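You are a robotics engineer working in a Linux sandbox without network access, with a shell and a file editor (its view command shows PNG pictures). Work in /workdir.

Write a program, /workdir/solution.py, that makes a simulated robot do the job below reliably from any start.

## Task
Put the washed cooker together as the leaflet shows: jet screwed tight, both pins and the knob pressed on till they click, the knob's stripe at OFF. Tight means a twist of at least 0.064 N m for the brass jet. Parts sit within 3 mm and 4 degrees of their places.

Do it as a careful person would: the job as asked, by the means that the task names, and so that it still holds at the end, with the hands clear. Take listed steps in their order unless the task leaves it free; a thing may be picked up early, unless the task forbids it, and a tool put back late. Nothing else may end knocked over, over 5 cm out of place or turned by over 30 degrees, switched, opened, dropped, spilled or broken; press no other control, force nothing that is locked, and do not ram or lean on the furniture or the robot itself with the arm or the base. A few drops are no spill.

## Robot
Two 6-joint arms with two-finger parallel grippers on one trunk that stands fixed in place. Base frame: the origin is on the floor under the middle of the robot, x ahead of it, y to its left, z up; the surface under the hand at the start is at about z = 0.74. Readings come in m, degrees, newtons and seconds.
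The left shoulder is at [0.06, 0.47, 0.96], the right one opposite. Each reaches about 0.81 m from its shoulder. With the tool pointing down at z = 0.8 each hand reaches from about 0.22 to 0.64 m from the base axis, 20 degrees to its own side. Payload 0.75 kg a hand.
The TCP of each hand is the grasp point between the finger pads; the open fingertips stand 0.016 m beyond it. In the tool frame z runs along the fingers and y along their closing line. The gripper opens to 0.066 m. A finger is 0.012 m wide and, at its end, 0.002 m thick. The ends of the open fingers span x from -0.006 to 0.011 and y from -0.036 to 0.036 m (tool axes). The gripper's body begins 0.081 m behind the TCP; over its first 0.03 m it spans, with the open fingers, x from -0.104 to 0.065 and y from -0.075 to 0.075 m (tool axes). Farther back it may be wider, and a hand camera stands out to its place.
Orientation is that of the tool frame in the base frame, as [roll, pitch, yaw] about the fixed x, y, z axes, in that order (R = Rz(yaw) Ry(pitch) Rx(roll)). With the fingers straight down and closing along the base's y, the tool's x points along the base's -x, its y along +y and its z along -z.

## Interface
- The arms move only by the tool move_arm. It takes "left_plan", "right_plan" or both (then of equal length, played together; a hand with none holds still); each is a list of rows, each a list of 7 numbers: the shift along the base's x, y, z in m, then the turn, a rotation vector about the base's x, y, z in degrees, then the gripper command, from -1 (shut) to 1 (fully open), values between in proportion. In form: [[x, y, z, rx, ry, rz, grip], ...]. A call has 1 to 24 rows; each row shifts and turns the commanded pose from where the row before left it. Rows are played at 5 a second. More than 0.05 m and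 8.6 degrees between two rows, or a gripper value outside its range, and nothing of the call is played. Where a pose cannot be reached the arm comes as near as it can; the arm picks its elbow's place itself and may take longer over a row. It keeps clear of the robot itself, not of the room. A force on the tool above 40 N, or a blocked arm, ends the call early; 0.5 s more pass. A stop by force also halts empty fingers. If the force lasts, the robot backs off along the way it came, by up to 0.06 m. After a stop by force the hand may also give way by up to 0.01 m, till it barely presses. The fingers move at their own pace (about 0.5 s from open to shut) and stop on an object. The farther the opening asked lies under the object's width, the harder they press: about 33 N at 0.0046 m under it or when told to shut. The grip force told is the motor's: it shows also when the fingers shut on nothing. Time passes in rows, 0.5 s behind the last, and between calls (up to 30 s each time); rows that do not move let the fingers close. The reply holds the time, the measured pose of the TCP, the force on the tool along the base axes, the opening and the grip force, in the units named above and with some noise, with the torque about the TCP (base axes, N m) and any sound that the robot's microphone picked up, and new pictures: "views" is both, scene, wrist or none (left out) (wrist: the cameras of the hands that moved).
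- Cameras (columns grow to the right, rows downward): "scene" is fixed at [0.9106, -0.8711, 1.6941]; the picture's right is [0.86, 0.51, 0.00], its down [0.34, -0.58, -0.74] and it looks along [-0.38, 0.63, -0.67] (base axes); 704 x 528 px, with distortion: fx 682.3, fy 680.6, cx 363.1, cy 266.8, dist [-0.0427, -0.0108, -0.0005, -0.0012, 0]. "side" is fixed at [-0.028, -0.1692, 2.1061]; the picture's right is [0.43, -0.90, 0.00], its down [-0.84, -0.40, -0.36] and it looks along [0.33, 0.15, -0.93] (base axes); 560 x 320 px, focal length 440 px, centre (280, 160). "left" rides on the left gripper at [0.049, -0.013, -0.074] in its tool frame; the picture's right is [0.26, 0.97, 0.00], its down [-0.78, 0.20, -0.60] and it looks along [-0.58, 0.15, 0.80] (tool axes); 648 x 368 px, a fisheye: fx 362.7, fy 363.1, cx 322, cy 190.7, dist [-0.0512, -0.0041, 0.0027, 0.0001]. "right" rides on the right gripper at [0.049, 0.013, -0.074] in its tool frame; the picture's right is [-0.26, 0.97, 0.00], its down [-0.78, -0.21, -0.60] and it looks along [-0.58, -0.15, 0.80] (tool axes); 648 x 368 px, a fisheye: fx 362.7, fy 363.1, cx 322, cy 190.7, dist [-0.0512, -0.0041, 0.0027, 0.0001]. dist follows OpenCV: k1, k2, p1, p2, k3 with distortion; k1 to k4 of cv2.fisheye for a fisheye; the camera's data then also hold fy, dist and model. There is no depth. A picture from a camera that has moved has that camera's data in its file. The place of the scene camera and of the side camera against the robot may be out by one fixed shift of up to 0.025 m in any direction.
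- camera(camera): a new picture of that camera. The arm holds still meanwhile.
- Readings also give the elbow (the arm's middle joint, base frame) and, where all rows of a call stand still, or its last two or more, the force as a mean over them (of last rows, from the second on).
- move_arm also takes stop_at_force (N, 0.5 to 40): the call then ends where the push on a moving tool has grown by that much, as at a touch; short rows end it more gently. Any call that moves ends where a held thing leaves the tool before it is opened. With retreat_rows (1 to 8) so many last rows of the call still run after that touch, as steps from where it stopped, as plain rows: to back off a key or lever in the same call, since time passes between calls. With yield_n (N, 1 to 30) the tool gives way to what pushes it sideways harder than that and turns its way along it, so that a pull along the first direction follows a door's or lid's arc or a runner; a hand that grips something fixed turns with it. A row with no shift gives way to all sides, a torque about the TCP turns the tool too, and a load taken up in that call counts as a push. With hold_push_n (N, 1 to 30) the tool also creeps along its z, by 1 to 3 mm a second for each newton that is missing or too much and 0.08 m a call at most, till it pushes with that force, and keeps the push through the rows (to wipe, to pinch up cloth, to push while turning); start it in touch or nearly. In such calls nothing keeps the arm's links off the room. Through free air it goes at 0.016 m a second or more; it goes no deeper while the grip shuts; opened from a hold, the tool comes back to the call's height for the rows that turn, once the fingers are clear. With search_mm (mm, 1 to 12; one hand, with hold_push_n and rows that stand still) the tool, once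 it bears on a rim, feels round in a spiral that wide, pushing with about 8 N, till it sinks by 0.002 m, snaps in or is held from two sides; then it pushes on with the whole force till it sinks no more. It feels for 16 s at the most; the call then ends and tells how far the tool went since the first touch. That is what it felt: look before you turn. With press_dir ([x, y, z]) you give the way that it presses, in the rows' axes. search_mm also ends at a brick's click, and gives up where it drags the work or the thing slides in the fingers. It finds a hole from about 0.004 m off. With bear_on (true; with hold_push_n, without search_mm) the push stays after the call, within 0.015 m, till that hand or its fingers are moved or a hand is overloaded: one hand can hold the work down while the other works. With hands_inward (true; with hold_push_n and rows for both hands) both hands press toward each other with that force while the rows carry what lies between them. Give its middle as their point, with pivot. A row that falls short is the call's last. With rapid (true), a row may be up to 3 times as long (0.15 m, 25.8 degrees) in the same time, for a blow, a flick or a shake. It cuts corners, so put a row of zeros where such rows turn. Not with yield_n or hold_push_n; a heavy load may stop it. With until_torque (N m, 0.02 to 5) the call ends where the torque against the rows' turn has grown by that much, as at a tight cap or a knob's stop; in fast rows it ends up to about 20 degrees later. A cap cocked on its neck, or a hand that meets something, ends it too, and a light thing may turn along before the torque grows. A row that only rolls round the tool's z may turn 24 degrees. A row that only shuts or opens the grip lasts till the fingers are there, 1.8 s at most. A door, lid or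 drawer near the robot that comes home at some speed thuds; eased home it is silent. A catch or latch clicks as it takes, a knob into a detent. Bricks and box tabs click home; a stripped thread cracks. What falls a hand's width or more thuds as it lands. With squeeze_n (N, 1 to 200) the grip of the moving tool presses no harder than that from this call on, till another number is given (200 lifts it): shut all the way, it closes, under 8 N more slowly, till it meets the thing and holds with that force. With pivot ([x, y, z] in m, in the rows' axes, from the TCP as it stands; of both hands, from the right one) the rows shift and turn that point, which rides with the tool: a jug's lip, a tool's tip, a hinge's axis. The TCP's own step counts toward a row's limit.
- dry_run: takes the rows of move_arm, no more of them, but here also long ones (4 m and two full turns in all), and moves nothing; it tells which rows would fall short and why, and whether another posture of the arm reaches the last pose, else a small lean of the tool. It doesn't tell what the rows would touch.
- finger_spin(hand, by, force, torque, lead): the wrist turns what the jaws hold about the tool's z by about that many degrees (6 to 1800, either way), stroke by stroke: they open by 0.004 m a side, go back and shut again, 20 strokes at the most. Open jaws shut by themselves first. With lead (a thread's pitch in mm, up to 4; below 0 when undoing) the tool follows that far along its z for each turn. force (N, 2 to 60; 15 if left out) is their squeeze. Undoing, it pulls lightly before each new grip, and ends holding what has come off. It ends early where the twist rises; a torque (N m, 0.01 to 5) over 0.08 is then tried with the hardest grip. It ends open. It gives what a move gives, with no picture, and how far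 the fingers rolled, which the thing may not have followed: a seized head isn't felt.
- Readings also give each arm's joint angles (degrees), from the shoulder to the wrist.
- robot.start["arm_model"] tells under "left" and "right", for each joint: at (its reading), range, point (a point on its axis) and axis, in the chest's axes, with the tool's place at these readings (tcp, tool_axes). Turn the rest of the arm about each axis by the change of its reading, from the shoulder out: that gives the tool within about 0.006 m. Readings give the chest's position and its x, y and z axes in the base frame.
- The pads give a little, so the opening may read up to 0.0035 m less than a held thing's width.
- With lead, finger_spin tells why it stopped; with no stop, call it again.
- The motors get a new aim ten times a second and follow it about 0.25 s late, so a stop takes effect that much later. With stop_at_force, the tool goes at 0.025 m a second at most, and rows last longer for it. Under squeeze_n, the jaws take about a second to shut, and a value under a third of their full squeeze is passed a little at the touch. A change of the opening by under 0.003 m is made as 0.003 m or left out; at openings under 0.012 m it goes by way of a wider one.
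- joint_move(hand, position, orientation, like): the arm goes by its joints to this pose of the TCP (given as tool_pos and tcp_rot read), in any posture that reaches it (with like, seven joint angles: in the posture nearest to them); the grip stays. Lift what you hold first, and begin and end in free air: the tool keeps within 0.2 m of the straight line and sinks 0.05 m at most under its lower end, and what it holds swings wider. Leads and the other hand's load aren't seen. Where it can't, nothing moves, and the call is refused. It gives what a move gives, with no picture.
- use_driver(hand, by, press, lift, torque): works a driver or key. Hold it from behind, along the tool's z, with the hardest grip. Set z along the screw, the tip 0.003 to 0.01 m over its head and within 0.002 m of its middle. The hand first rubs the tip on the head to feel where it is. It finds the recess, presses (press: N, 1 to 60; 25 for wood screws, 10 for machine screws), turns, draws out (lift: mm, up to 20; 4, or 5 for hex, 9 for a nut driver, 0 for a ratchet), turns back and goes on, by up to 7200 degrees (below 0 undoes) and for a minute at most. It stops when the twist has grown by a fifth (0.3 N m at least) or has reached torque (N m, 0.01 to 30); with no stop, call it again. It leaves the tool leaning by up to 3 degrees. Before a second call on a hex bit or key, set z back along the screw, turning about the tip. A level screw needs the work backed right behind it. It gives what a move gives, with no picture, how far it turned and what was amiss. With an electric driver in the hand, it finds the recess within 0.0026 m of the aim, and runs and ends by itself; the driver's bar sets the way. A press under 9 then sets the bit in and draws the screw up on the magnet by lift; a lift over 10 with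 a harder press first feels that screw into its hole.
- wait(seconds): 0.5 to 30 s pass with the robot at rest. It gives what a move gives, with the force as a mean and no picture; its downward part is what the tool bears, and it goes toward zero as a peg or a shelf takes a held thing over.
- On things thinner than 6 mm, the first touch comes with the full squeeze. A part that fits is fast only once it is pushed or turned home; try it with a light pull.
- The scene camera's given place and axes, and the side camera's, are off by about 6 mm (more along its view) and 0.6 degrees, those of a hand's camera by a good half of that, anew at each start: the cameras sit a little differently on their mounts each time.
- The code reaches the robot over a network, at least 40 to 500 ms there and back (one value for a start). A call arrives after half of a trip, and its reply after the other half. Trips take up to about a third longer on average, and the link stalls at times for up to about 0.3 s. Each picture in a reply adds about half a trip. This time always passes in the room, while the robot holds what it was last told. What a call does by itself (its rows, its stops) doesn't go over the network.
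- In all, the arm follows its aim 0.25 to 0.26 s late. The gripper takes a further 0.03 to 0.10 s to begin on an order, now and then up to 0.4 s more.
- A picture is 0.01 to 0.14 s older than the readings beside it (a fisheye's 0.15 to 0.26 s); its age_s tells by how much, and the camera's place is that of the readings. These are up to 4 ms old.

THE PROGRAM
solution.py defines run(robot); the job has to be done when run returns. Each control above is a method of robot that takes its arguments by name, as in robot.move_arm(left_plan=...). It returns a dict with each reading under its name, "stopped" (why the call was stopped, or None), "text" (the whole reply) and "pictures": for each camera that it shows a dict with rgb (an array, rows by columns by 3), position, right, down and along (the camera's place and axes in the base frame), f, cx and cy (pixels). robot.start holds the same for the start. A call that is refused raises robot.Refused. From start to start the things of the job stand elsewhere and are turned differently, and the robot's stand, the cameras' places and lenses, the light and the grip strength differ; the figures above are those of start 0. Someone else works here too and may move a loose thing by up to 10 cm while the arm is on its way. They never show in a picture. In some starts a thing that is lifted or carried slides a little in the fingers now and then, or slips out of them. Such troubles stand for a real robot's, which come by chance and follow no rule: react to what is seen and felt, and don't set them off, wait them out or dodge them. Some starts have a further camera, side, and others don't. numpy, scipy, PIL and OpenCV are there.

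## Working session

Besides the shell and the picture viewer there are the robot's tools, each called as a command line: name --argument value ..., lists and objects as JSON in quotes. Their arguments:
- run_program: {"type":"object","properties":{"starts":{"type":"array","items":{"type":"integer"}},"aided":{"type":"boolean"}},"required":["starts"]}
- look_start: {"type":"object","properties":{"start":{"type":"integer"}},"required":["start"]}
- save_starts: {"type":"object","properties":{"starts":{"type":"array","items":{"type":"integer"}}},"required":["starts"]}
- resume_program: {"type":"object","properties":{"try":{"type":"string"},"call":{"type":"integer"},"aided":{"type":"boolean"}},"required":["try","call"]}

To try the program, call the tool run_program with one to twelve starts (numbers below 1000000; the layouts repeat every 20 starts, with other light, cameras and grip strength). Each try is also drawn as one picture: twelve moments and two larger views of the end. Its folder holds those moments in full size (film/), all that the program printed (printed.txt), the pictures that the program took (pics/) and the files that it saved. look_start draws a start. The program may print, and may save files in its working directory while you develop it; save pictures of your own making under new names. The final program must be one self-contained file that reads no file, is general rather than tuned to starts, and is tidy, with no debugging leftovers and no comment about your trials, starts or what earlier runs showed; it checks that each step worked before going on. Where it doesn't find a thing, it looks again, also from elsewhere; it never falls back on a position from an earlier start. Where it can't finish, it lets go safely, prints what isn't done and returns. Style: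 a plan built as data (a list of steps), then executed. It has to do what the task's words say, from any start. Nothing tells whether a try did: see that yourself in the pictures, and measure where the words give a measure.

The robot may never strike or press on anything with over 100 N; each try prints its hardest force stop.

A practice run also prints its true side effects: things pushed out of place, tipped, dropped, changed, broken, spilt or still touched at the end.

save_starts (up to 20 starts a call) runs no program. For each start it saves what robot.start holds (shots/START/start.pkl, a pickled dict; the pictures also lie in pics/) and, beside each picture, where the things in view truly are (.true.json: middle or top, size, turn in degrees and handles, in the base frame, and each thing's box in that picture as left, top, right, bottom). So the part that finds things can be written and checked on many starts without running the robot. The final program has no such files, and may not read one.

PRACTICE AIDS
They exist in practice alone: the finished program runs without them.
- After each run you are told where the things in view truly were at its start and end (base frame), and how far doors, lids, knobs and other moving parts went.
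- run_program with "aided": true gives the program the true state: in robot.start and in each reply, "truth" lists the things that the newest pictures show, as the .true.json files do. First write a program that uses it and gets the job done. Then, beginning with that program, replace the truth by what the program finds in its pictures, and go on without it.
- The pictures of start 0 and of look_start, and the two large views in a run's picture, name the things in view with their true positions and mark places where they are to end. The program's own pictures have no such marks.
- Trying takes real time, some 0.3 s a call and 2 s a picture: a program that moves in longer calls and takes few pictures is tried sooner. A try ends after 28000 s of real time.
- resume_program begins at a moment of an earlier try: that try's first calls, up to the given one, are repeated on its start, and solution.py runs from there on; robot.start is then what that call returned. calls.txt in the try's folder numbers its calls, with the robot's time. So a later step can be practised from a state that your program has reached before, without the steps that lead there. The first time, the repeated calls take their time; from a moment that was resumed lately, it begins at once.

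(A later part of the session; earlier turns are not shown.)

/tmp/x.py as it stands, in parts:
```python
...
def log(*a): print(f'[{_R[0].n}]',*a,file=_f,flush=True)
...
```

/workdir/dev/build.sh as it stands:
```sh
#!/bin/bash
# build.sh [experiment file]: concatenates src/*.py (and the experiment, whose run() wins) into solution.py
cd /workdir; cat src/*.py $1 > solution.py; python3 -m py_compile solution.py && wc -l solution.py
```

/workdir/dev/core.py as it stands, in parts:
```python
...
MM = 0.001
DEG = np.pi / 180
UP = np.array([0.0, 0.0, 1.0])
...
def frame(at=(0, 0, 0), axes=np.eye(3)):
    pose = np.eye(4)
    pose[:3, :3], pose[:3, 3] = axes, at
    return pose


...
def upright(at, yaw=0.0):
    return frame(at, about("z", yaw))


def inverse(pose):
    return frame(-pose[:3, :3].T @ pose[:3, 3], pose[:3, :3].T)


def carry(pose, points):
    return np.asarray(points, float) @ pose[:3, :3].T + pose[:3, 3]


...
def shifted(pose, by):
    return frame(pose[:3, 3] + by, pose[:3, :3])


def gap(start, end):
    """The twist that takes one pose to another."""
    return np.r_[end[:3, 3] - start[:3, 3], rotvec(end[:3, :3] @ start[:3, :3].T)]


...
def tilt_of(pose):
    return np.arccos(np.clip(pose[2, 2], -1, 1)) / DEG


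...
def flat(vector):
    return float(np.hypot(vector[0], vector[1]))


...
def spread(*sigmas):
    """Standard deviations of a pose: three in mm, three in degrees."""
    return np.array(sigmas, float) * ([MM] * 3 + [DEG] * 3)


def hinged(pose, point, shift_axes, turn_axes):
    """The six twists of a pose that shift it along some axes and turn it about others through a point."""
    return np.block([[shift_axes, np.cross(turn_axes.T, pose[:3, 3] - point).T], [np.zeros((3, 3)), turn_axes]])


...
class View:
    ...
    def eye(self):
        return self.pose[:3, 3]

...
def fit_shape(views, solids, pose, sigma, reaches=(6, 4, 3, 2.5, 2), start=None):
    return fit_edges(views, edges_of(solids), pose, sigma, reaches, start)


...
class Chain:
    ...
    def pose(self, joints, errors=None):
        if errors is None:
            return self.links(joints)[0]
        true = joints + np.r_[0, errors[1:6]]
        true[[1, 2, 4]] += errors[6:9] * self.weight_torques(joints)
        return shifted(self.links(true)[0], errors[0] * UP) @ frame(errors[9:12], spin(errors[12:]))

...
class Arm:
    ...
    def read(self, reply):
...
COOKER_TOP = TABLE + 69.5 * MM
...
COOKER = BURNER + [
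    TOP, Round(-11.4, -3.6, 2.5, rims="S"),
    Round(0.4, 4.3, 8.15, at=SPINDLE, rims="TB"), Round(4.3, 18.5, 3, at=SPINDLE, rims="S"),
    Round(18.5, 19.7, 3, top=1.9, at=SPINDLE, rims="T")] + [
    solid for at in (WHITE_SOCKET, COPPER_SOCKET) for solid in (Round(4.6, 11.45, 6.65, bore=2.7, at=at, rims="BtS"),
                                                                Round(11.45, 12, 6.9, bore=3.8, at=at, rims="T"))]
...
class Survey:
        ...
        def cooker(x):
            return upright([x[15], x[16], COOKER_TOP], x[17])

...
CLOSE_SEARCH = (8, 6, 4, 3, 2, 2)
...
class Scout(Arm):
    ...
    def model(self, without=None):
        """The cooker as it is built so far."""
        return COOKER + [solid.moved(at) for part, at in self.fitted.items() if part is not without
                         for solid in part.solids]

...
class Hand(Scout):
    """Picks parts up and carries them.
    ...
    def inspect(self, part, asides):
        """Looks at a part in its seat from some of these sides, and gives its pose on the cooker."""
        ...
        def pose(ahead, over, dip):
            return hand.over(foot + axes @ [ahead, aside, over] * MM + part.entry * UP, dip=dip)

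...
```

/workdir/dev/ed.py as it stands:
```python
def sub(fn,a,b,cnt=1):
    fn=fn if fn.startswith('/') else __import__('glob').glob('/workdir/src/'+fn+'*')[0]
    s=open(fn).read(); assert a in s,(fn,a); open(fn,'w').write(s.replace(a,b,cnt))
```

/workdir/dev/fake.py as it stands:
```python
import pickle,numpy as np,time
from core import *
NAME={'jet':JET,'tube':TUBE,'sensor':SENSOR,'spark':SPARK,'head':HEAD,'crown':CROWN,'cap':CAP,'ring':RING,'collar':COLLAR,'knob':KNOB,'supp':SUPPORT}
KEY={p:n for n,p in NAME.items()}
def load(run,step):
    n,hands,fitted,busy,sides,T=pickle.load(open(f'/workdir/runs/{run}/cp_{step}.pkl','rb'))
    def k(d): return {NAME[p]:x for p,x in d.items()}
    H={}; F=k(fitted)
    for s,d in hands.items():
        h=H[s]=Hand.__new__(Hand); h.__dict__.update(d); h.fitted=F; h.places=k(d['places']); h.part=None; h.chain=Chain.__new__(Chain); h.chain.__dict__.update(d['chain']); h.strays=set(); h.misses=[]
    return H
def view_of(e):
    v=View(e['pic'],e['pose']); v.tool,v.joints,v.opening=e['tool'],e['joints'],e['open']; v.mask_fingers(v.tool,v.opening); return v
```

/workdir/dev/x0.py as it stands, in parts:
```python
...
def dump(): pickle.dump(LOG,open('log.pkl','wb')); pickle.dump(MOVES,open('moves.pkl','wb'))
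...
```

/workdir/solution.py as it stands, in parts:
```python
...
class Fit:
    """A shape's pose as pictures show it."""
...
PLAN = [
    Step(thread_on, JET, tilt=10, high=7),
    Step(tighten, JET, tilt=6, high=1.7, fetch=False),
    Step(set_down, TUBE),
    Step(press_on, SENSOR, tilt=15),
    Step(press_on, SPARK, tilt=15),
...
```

```bash
cd /workdir/dev; cat > insp.py <<'EOF'
from fake import *
import glob,re
def groups(pat,parts):
    """inspection picture sets: (run, step, part, hand, views, truth)"""
    for d in sorted(glob.glob(f'/workdir/runs/{pat}*')):
        r=d.split('/')[-1]; L=pickle.load(open(d+'/log.pkl','rb'))
        ends=[int(m) for m in re.findall(r'\[(\d+)\]   inspect',open(d+'/log.txt').read())]
        cur=[]
        for e in L:
            if e['tag']!='inspect': continue
            cur.append(e)
            if e['n'] in ends:
                k=e['step'].rstrip('RST')
                if k in parts: yield r,e['step'],NAME[k],cur
                cur=[]
def hand_of(e):
    h=Hand.__new__(Hand); h.cooker=e['cooker']; h.fitted={NAME[k]:NAME[k].seat for k in e['fitted']}; return h
def measure(h,part,views,align):
    seat=h.cooker@frame(part.seat); pinned=part.play<1; model=h.model(part)
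    for v in views: align(h,part,seat,model,v); v.blockers=[(model,h.cooker)]
    sigma=hinged(seat,carry(seat,part.entry*pinned*UP),np.eye(3),np.eye(3))
    sigma*=spread(part.play,part.play,part.play,5,5,5 if part.period else 0)
    f=max((fit_shape(views,part.solids,seat,sigma,CLOSE_SEARCH,shifted(seat,high*UP)) for high in np.linspace(0,min(part.entry,20*MM),4)),key=lambda f:f.matched)
    g=gap(seat,f.pose); R=h.cooker[:3,:3].T
    return np.r_[R@g[:3]*1e3,R@g[3:]/DEG,f.share]
def old(h,part,seat,model,v):
    v.blockers=[(part.solids,seat)]
    fit=fit_shape([v],model,h.cooker,spread(3,3,.7,.2,.2,.7),CLOSE_SEARCH); v.pose=h.cooker@inverse(fit.pose)@v.pose
def fixed(h,part,seat,model,v):
    v.blockers=[(part.solids,seat)]
    fit=fit_shape([v],model,h.cooker,spread(3,3,.7,.2,.2,.7),CLOSE_SEARCH)
    v.blockers=[(part.solids,seat),(model[len(COOKER):] or COOKER,fit.pose)]
    fit=fit_shape([v],COOKER,h.cooker,spread(3,3,.7,.2,.2,.7),(4,3,2,2),fit.pose); v.pose=h.cooker@inverse(fit.pose)@v.pose
def local(h,part,seat,model,v):
    old(h,part,seat,model,v)
    sock=[s for s in COOKER if isinstance(s,Round) and flat(s.at-part.seat)<1*MM]
    v.blockers=[(part.solids,seat),(model,h.cooker)]
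    fit=fit_shape([v],sock,h.cooker,np.kron(np.eye(2),v.pose[:3,:3])*spread(1,1,.3,0,0,0),(5,4,3,2,2)); v.pose=h.cooker@inverse(fit.pose)@v.pose
EOF
cat > /tmp/t.py <<'EOF'
import sys; sys.path.insert(0,'/workdir/dev')
from insp import *
np.set_printoptions(suppress=True,precision=1,linewidth=200)
out=[]
for r,step,part,es in groups(sys.argv[1],('sensor','spark')):
    h=hand_of(es[-1]); T=es[-1]['truth'][KEY[part]]['tilt']
    m=[measure(h,part,[view_of(e) for e in es],a) for a in (old,fixed,local)]
    out.append((r,step,len(h.fitted),T,m))
pickle.dump(out,open(f'/tmp/o_{sys.argv[1]}.pkl','wb'))
EOF
export OMP_NUM_THREADS=1 OPENBLAS_NUM_THREADS=1; time (python3 /tmp/t.py 049 & python3 /tmp/t.py 04[57]; wait)
python3 - <<'EOF'
import pickle,numpy as np
np.set_printoptions(suppress=True,precision=1,linewidth=200)
O=pickle.load(open('/tmp/o_049.pkl','rb'))+pickle.load(open('/tmp/o_04[57].pkl','rb'))
for name,sel in (('bare',lambda n:n<=4),('ring',lambda n:4<n<11),('support',lambda n:n==11)):
  for pin in('sensor','spark'):
    A=np.array([[np.hypot(*x[3:5])-T for x in m] for r,s,n,T,m in O if sel(n) and s.startswith(pin) and T<=1])
    B=np.array([[np.hypot(*x[3:5])-T for x in m] for r,s,n,T,m in O if sel(n) and s.startswith(pin) and T>=3]).reshape(-1,3)
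    print(name,pin,len(A),'rms',np.sqrt((A**2).mean(0)),'max',A.max(0),'| tilted',len(B),B.mean(0) if len(B) else '',B.std(0) if len(B) else '')
EOF
```

```text
bare sensor 27 rms [0.6 0.7 0.7] max [1.8 2.2 1.9] | tilted 22 [0.4 0.4 0.5] [0.5 0.6 0.4]
bare spark 35 rms [0.9 0.9 1. ] max [2.5 2.3 2.3] | tilted 15 [-0.6 -0.9 -1.1] [0.9 0.8 0.7]
ring sensor 26 rms [1.2 0.6 0.7] max [3.7 1.4 2. ] | tilted 13 [-0.7  0.1  0.3] [0.8 0.7 1. ]
ring spark 26 rms [1.  0.6 0.7] max [2.1 1.2 1.4] | tilted 14 [-0.1  0.6  0.7] [0.4 0.5 0.5]
support sensor 40 rms [4.4 0.7 0.9] max [7.6 1.4 1.7] | tilted 0  
support spark 29 rms [1.9 0.7 0.9] max [3.4 1.7 1.9] | tilted 0  
real	4m36.597s
user	8m57.940s
sys	0m1.744s
```

```bash
cd /workdir/dev; cat > /tmp/t.py <<'EOF'
import sys; sys.path.insert(0,'/workdir/dev')
from insp import *
out=[]
for r,step,part,es in groups(sys.argv[1],('tube','head','crown','cap','ring','collar','knob','supp')):
    h=hand_of(es[-1]); T=es[-1]['truth']; t=T[KEY[part]]; b=T['body']
    C=upright([*b['centre'][:2],COOKER_TOP],b['yaw']+90)@frame([24.7*MM,0,0])
    q=(carry(inverse(C),[*t['centre'][:2],t['foot_top_z'][0]])-part.seat)*1e3
    m=[measure(h,part,[view_of(e) for e in es],a) for a in (old,fixed)]
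    out.append((r,step,q,t['tilt'],m))
pickle.dump(out,open(f'/tmp/p_{sys.argv[1]}.pkl','wb'))
EOF
export OMP_NUM_THREADS=1 OPENBLAS_NUM_THREADS=1; time (python3 /tmp/t.py 049 & python3 /tmp/t.py 045; wait)
python3 - <<'EOF'
import pickle,numpy as np,re
np.set_printoptions(suppress=True,precision=1,linewidth=200)
O=pickle.load(open('/tmp/p_049.pkl','rb'))+pickle.load(open('/tmp/p_045.pkl','rb'))
for k in ('tube','head','crown','cap','ring','collar','knob','supp'):
    S=[o for o in O if o[1].rstrip('R')==k]
    for j in (0,1):
        E=np.array([o[4][j][:3]-o[2] for o in S]); M=np.array([o[4][j] for o in S])
        print(k,j,len(S),'err mean',E.mean(0),'sd',E.std(0),'max off',np.hypot(M[:,0],M[:,1]).max().round(1),'z',M[:,2].min().round(1),M[:,2].max().round(1),'tilt',np.hypot(M[:,3],M[:,4]).max().round(1),'share',M[:,6].min().round(2))
for o in O:
    if o[1]=='supp':
        t=open(f'/workdir/runs/{o[0]}/log.txt').read(); s=t[t.index('STEP supp'):]
        fac=int(re.findall(r'facing (\S+)',s)[0]); c,s_=np.cos(np.radians(fac)),np.sin(np.radians(fac)); R=np.array([[c,s_],[-s_,c]])
        print(o[0],fac,'true',o[2][:2],'old',o[4][0][:2],'fixed',o[4][1][:2],'|',round(np.hypot(*o[4][1][:2]),1),'in facing',R@o[4][1][:2],'yaw',round(o[4][1][5],1))
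EOF
```

```text
tube 0 24 err mean [-0.1  0.1  0.3] sd [0.4 0.3 0.1] max off 0.8 z -0.0 0.4 tilt 0.8 share 0.68
tube 1 24 err mean [-0.1  0.1  0.4] sd [0.4 0.3 0.1] max off 0.8 z -0.0 0.5 tilt 0.8 share 0.68
head 0 24 err mean [-0.4  0.2 -0.3] sd [0.4 0.5 0.1] max off 1.1 z -0.4 0.1 tilt 0.4 share 0.62
head 1 24 err mean [-0.3  0.1 -0. ] sd [0.4 0.5 0.1] max off 1.1 z -0.2 0.3 tilt 0.4 share 0.63
crown 0 24 err mean [-0.1  0.3 -0.5] sd [0.4 0.4 0.1] max off 1.2 z -0.5 0.1 tilt 1.1 share 0.71
crown 1 24 err mean [-0.1  0.2 -0.3] sd [0.4 0.3 0.2] max off 1.8 z -0.5 0.2 tilt 1.1 share 0.72
cap 0 24 err mean [-0.5  0.1 -0.2] sd [0.7 0.6 0.2] max off 0.9 z -0.2 0.8 tilt 1.5 share 0.65
cap 1 24 err mean [-0.5 -0.1  0.1] sd [0.4 0.5 0.3] max off 2.0 z 0.1 1.4 tilt 1.9 share 0.65
ring 0 24 err mean [ 0.3  0.7 -0.3] sd [0.7 0.6 0.3] max off 1.7 z -0.3 0.8 tilt 1.3 share 0.55
ring 1 24 err mean [ 0.4  0.7 -0.2] sd [0.4 0.6 0.3] max off 1.8 z -0.5 0.9 tilt 1.2 share 0.56
collar 0 24 err mean [-0.5 -0.2 -0.3] sd [0.6 0.5 0.3] max off 1.1 z -0.5 0.6 tilt 1.5 share 0.78
collar 1 24 err mean [-0.4 -0.2 -0.3] sd [0.6 0.4 0.1] max off 1.1 z -0.2 0.4 tilt 1.4 share 0.79
knob 0 48 err mean [-0.3 -0.4  0.4] sd [0.7 0.6 0.3] max off 0.8 z -0.1 1.2 tilt 2.1 share 0.64
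knob 1 48 err mean [-0.3 -0.4  1.1] sd [0.7 0.6 0.5] max off 0.8 z -0.1 2.4 tilt 2.7 share 0.6
supp 0 27 err mean [ 0.   0.1 -0.8] sd [0.6 0.5 0.2] max off 2.5 z -0.9 0.2 tilt 1.6 share 0.64
supp 1 27 err mean [-0.  -0.1 -0.5] sd [0.5 0.4 0.2] max off 2.5 z -0.5 0.3 tilt 0.6 share 0.69
049_start200 -5 true [-0.6 -0.7] old [-0.2 -1. ] fixed [-0.3 -0.9] | 0.9 in facing [-0.2 -0.9] yaw -0.3
049_start202 -90 true [ 1.3 -1. ] old [ 1.2 -0.6] fixed [ 1.1 -1. ] | 1.5 in facing [1.  1.1] yaw -1.2
049_start203 -88 true [-1.6  1.2] old [-1.3  1.1] fixed [-1.3  1. ] | 1.7 in facing [-1.1 -1.3] yaw -0.6
049_start205 -90 true [ 1.3 -1. ] old [ 0.3 -0.7] fixed [ 0.6 -1. ] | 1.2 in facing [1.  0.6] yaw -2.3
049_start212 0 true [-1.7  0.6] old [-0.9  1.8] fixed [-1.3  1.3] | 1.8 in facing [-1.3  1.3] yaw -0.6
049_start213 -89 true [0.3 0. ] old [-0.2 -0.2] fixed [0.1 0.1] | 0.1 in facing [-0.1  0.1] yaw -1.6
049_start214 -90 true [ 0.3 -0.4] old [ 0.9 -0.2] fixed [ 1.2 -0.2] | 1.2 in facing [0.2 1.2] yaw -0.9
049_start215 -86 true [-0.6  1.2] old [-0.9  0.3] fixed [-0.9  0.6] | 1.0 in facing [-0.6 -0.8] yaw -0.3
049_start216 -92 true [-1.8  2.2] old [-1.   2.3] fixed [-1.   1.7] | 2.0 in facing [-1.7 -1.1] yaw -0.4
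049_start216 -92 true [-1.8  2.2] old [-1.1  2. ] fixed [-1.2  1.4] | 1.9 in facing [-1.4 -1.3] yaw -0.5
049_start216 -92 true [-1.8  2.2] old [-0.8  2.3] fixed [-1.   1.7] | 2.0 in facing [-1.7 -1.1] yaw -0.5
049_start216 -92 true [-1.8  2.2] old [-1.1  2. ] fixed [-1.3  1.4] | 1.9 in facing [-1.4 -1.3] yaw -0.4
049_start217 -86 true [-1.8 -1.6] old [-1.8 -0.6] fixed [-2.2 -1.2] | 2.5 in facing [ 1.1 -2.3] yaw -1.2
049_start218 -3 true [1.2 2.4] old [0.4 1.8] fixed [0.3 1.6] | 1.6 in facing [0.2 1.6] yaw -0.4
049_start219 -2 true [-0.7  0.8] old [-1.7  0.9] fixed [-1.4  0.4] | 1.5 in facing [-1.4  0.4] yaw 0.4
045_start137 -86 true [ 1.3 -0.8] old [0.9 0.1] fixed [ 1.4 -0.1] | 1.4 in facing [0.2 1.4] yaw -0.9
045_start60 -5 true [-1.6 -0.8] old [-1.7 -1.3] fixed [-1.7 -1.7] | 2.4 in facing [-1.5 -1.9] yaw -0.4
045_start64 -88 true [0.3 0.1] old [1.2 0.2] fixed [1.  0.3] | 1.0 in facing [-0.2  1. ] yaw -0.5
045_start65 -90 true [2.3 1. ] old [1.1 1. ] fixed [1.4 0.6] | 1.5 in facing [-0.6  1.4] yaw -2.0
045_start66 -88 true [ 0.3 -0.4] old [ 0.7 -0.6] fixed [ 0.3 -0.8] | 0.8 in facing [0.8 0.3] yaw -1.3
045_start67 -93 true [1.3 0.4] old [0.8 0.6] fixed [0.9 0.6] | 1.1 in facing [-0.7  0.8] yaw -1.2
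045_start68 -4 true [-0.5 -2.3] old [-0.9 -1.3] fixed [-0.4 -2.1] | 2.1 in facing [-0.3 -2.1] yaw -1.1
045_start69 -93 true [-0.6 -1.2] old [ 0.  -0.5] fixed [-0.7 -1. ] | 1.2 in facing [ 1.1 -0.7] yaw -1.0
045_start70 -88 true [0.3 0.1] old [0.2 0.4] fixed [0.1 0.1] | 0.2 in facing [-0.1  0.1] yaw -0.4
045_start73 -89 true [ 0.3 -1. ] old [-0.3 -0.3] fixed [-0.1 -0.6] | 0.7 in facing [ 0.6 -0.2] yaw -1.2
045_start78 -3 true [0.3 1.3] old [0.6 1.5] fixed [0.4 0.9] | 1.0 in facing [0.3 1. ] yaw 0.0
045_start92 -1 true [-0.7  0.6] old [-1.2 -0.1] fixed [-0.6  0.9] | 1.1 in facing [-0.6  0.9] yaw -0.3
real	1m43.490s
user	3m19.145s
sys	0m1.530s
```

```bash
cd /workdir/dev; python3 - <<'EOF'
from ed import sub
sub('i','''        model = self.model(part)
        for view in views:
            view.blockers = [(part.solids, seat)]
            fit = fit_shape([view], model, self.cooker, spread(3, 3, 0.7, 0.2, 0.2, 0.7), CLOSE_SEARCH)
''','''        model, sigma = self.model(part), spread(3, 3, 0.7, 0.2, 0.2, 0.7)
        for view in views:
            view.blockers = [(part.solids, seat)]
            fit = fit_shape([view], model, self.cooker, sigma, CLOSE_SEARCH)
            if pinned:      # the play of the loose parts would show as a tilt of the pin
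                view.blockers.append((model, fit.pose))
                fit = fit_shape([view], COOKER, self.cooker, sigma, (4, 3, 2, 2), fit.pose)
''')
EOF
cat ../src/*.py > core.py; cat > /tmp/t.py <<'EOF'
import sys; sys.path.insert(0,'/workdir/dev')
from insp import *
out=[]
for r,step,part,es in groups(sys.argv[1],('sensor','spark')):
    h=hand_of(es[-1]); T=es[-1]['truth'][KEY[part]]['tilt']; V=[[view_of(e)] for e in es]
    h.look_at=lambda *a: V.pop(0) if V else []
    f=h.inspect(part,(0,0,0)); g=gap(h.seat(part),f.pose)
    out.append((r,step,len(h.fitted),T,tilt_of(f.pose),flat(g)*1e3,g[2]*1e3,f.share))
pickle.dump(out,open(f'/tmp/o_{sys.argv[1]}.pkl','wb'))
EOF
export OMP_NUM_THREADS=1 OPENBLAS_NUM_THREADS=1; time (python3 /tmp/t.py 049 & python3 /tmp/t.py 04[57]; wait)
python3 - <<'EOF'
import pickle,numpy as np
np.set_printoptions(suppress=True,precision=1,linewidth=200)
O=pickle.load(open('/tmp/o_049.pkl','rb'))+pickle.load(open('/tmp/o_04[57].pkl','rb'))
A=np.array([o[2:] for o in O])
for T in range(0,12):
    S=A[A[:,1]==T]
    if len(S): print(T,len(S),'measured',S[:,2].min().round(1),S[:,2].mean().round(1),S[:,2].max().round(1),'off',S[:,3].max().round(1),'z',S[:,4].min().round(1),S[:,4].max().round(1),'share',S[:,5].min().round(2))
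EOF
```

```text
0 52 measured 0.1 0.7 2.3 off 0.7 z -0.1 1.2 share 0.6
1 131 measured 0.1 1.2 3.2 off 1.0 z -0.0 1.2 share 0.52
2 20 measured 1.1 2.3 3.6 off 0.6 z 0.3 0.9 share 0.55
3 7 measured 1.5 2.4 3.2 off 0.5 z 0.1 0.5 share 0.67
4 8 measured 1.9 3.5 4.8 off 0.7 z 0.2 0.7 share 0.67
5 7 measured 3.2 5.1 6.7 off 0.7 z 0.4 0.9 share 0.65
6 18 measured 5.0 6.3 8.1 off 1.0 z 0.5 0.9 share 0.65
7 7 measured 6.2 7.3 7.9 off 1.0 z 0.6 1.1 share 0.72
8 9 measured 7.7 8.6 9.4 off 0.8 z 0.4 1.0 share 0.64
9 4 measured 9.3 9.8 10.2 off 1.0 z 0.8 0.9 share 0.75
10 2 measured 9.6 9.7 9.7 off 0.8 z 0.6 0.8 share 0.67
11 2 measured 10.8 11.0 11.3 off 0.7 z 1.1 1.2 share 0.81
real	1m24.587s
user	2m43.259s
sys	0m0.992s
```

```bash
cd /workdir/dev; python3 - <<'EOF'
from ed import sub
sub('h','''        if views and stray:
            views += ''','''        if not views:
            return views, Fit(guess)
        if stray:
            views += ''')
sub('h','''            if stray and views:
                yield judge''','''            if stray:
                yield judge''')
sub('a','import copy\n','''"""Puts the cooker together with two arms, in the order of its leaflet (see PLAN).

Each arm first calibrates itself on its own fingers and on the cooker. Parts are found by fitting models of their edges
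to the pictures of the hand cameras. After each step the part is measured in its seat; a step that fails is tried anew.
"""
import copy
''')
EOF
cd ..; dev/build.sh; awk 'length>125{print FILENAME": "FNR": "length}' solution.py; python3 - <<'EOF'
import ast,re
s=open('/workdir/solution.py').read(); t=ast.parse(s)
names=[n.name for n in ast.walk(t) if isinstance(n,(ast.FunctionDef,ast.ClassDef))]+[x.id for n in t.body if isinstance(n,ast.Assign) for tg in n.targets for x in ast.walk(tg) if isinstance(x,ast.Name)]
print('unused:',[n for n in set(names) if len(re.findall(r'\b'+n+r'\b',s))<2])
EOF
grep -n -i "start [0-9]\|trial\|run [0-9]\|debug\|todo" solution.py; cp solution.py tmp/final_b.py; cp -r src tmp/src_v5
```

```text
1963 solution.py
unused: ['on_level']
```

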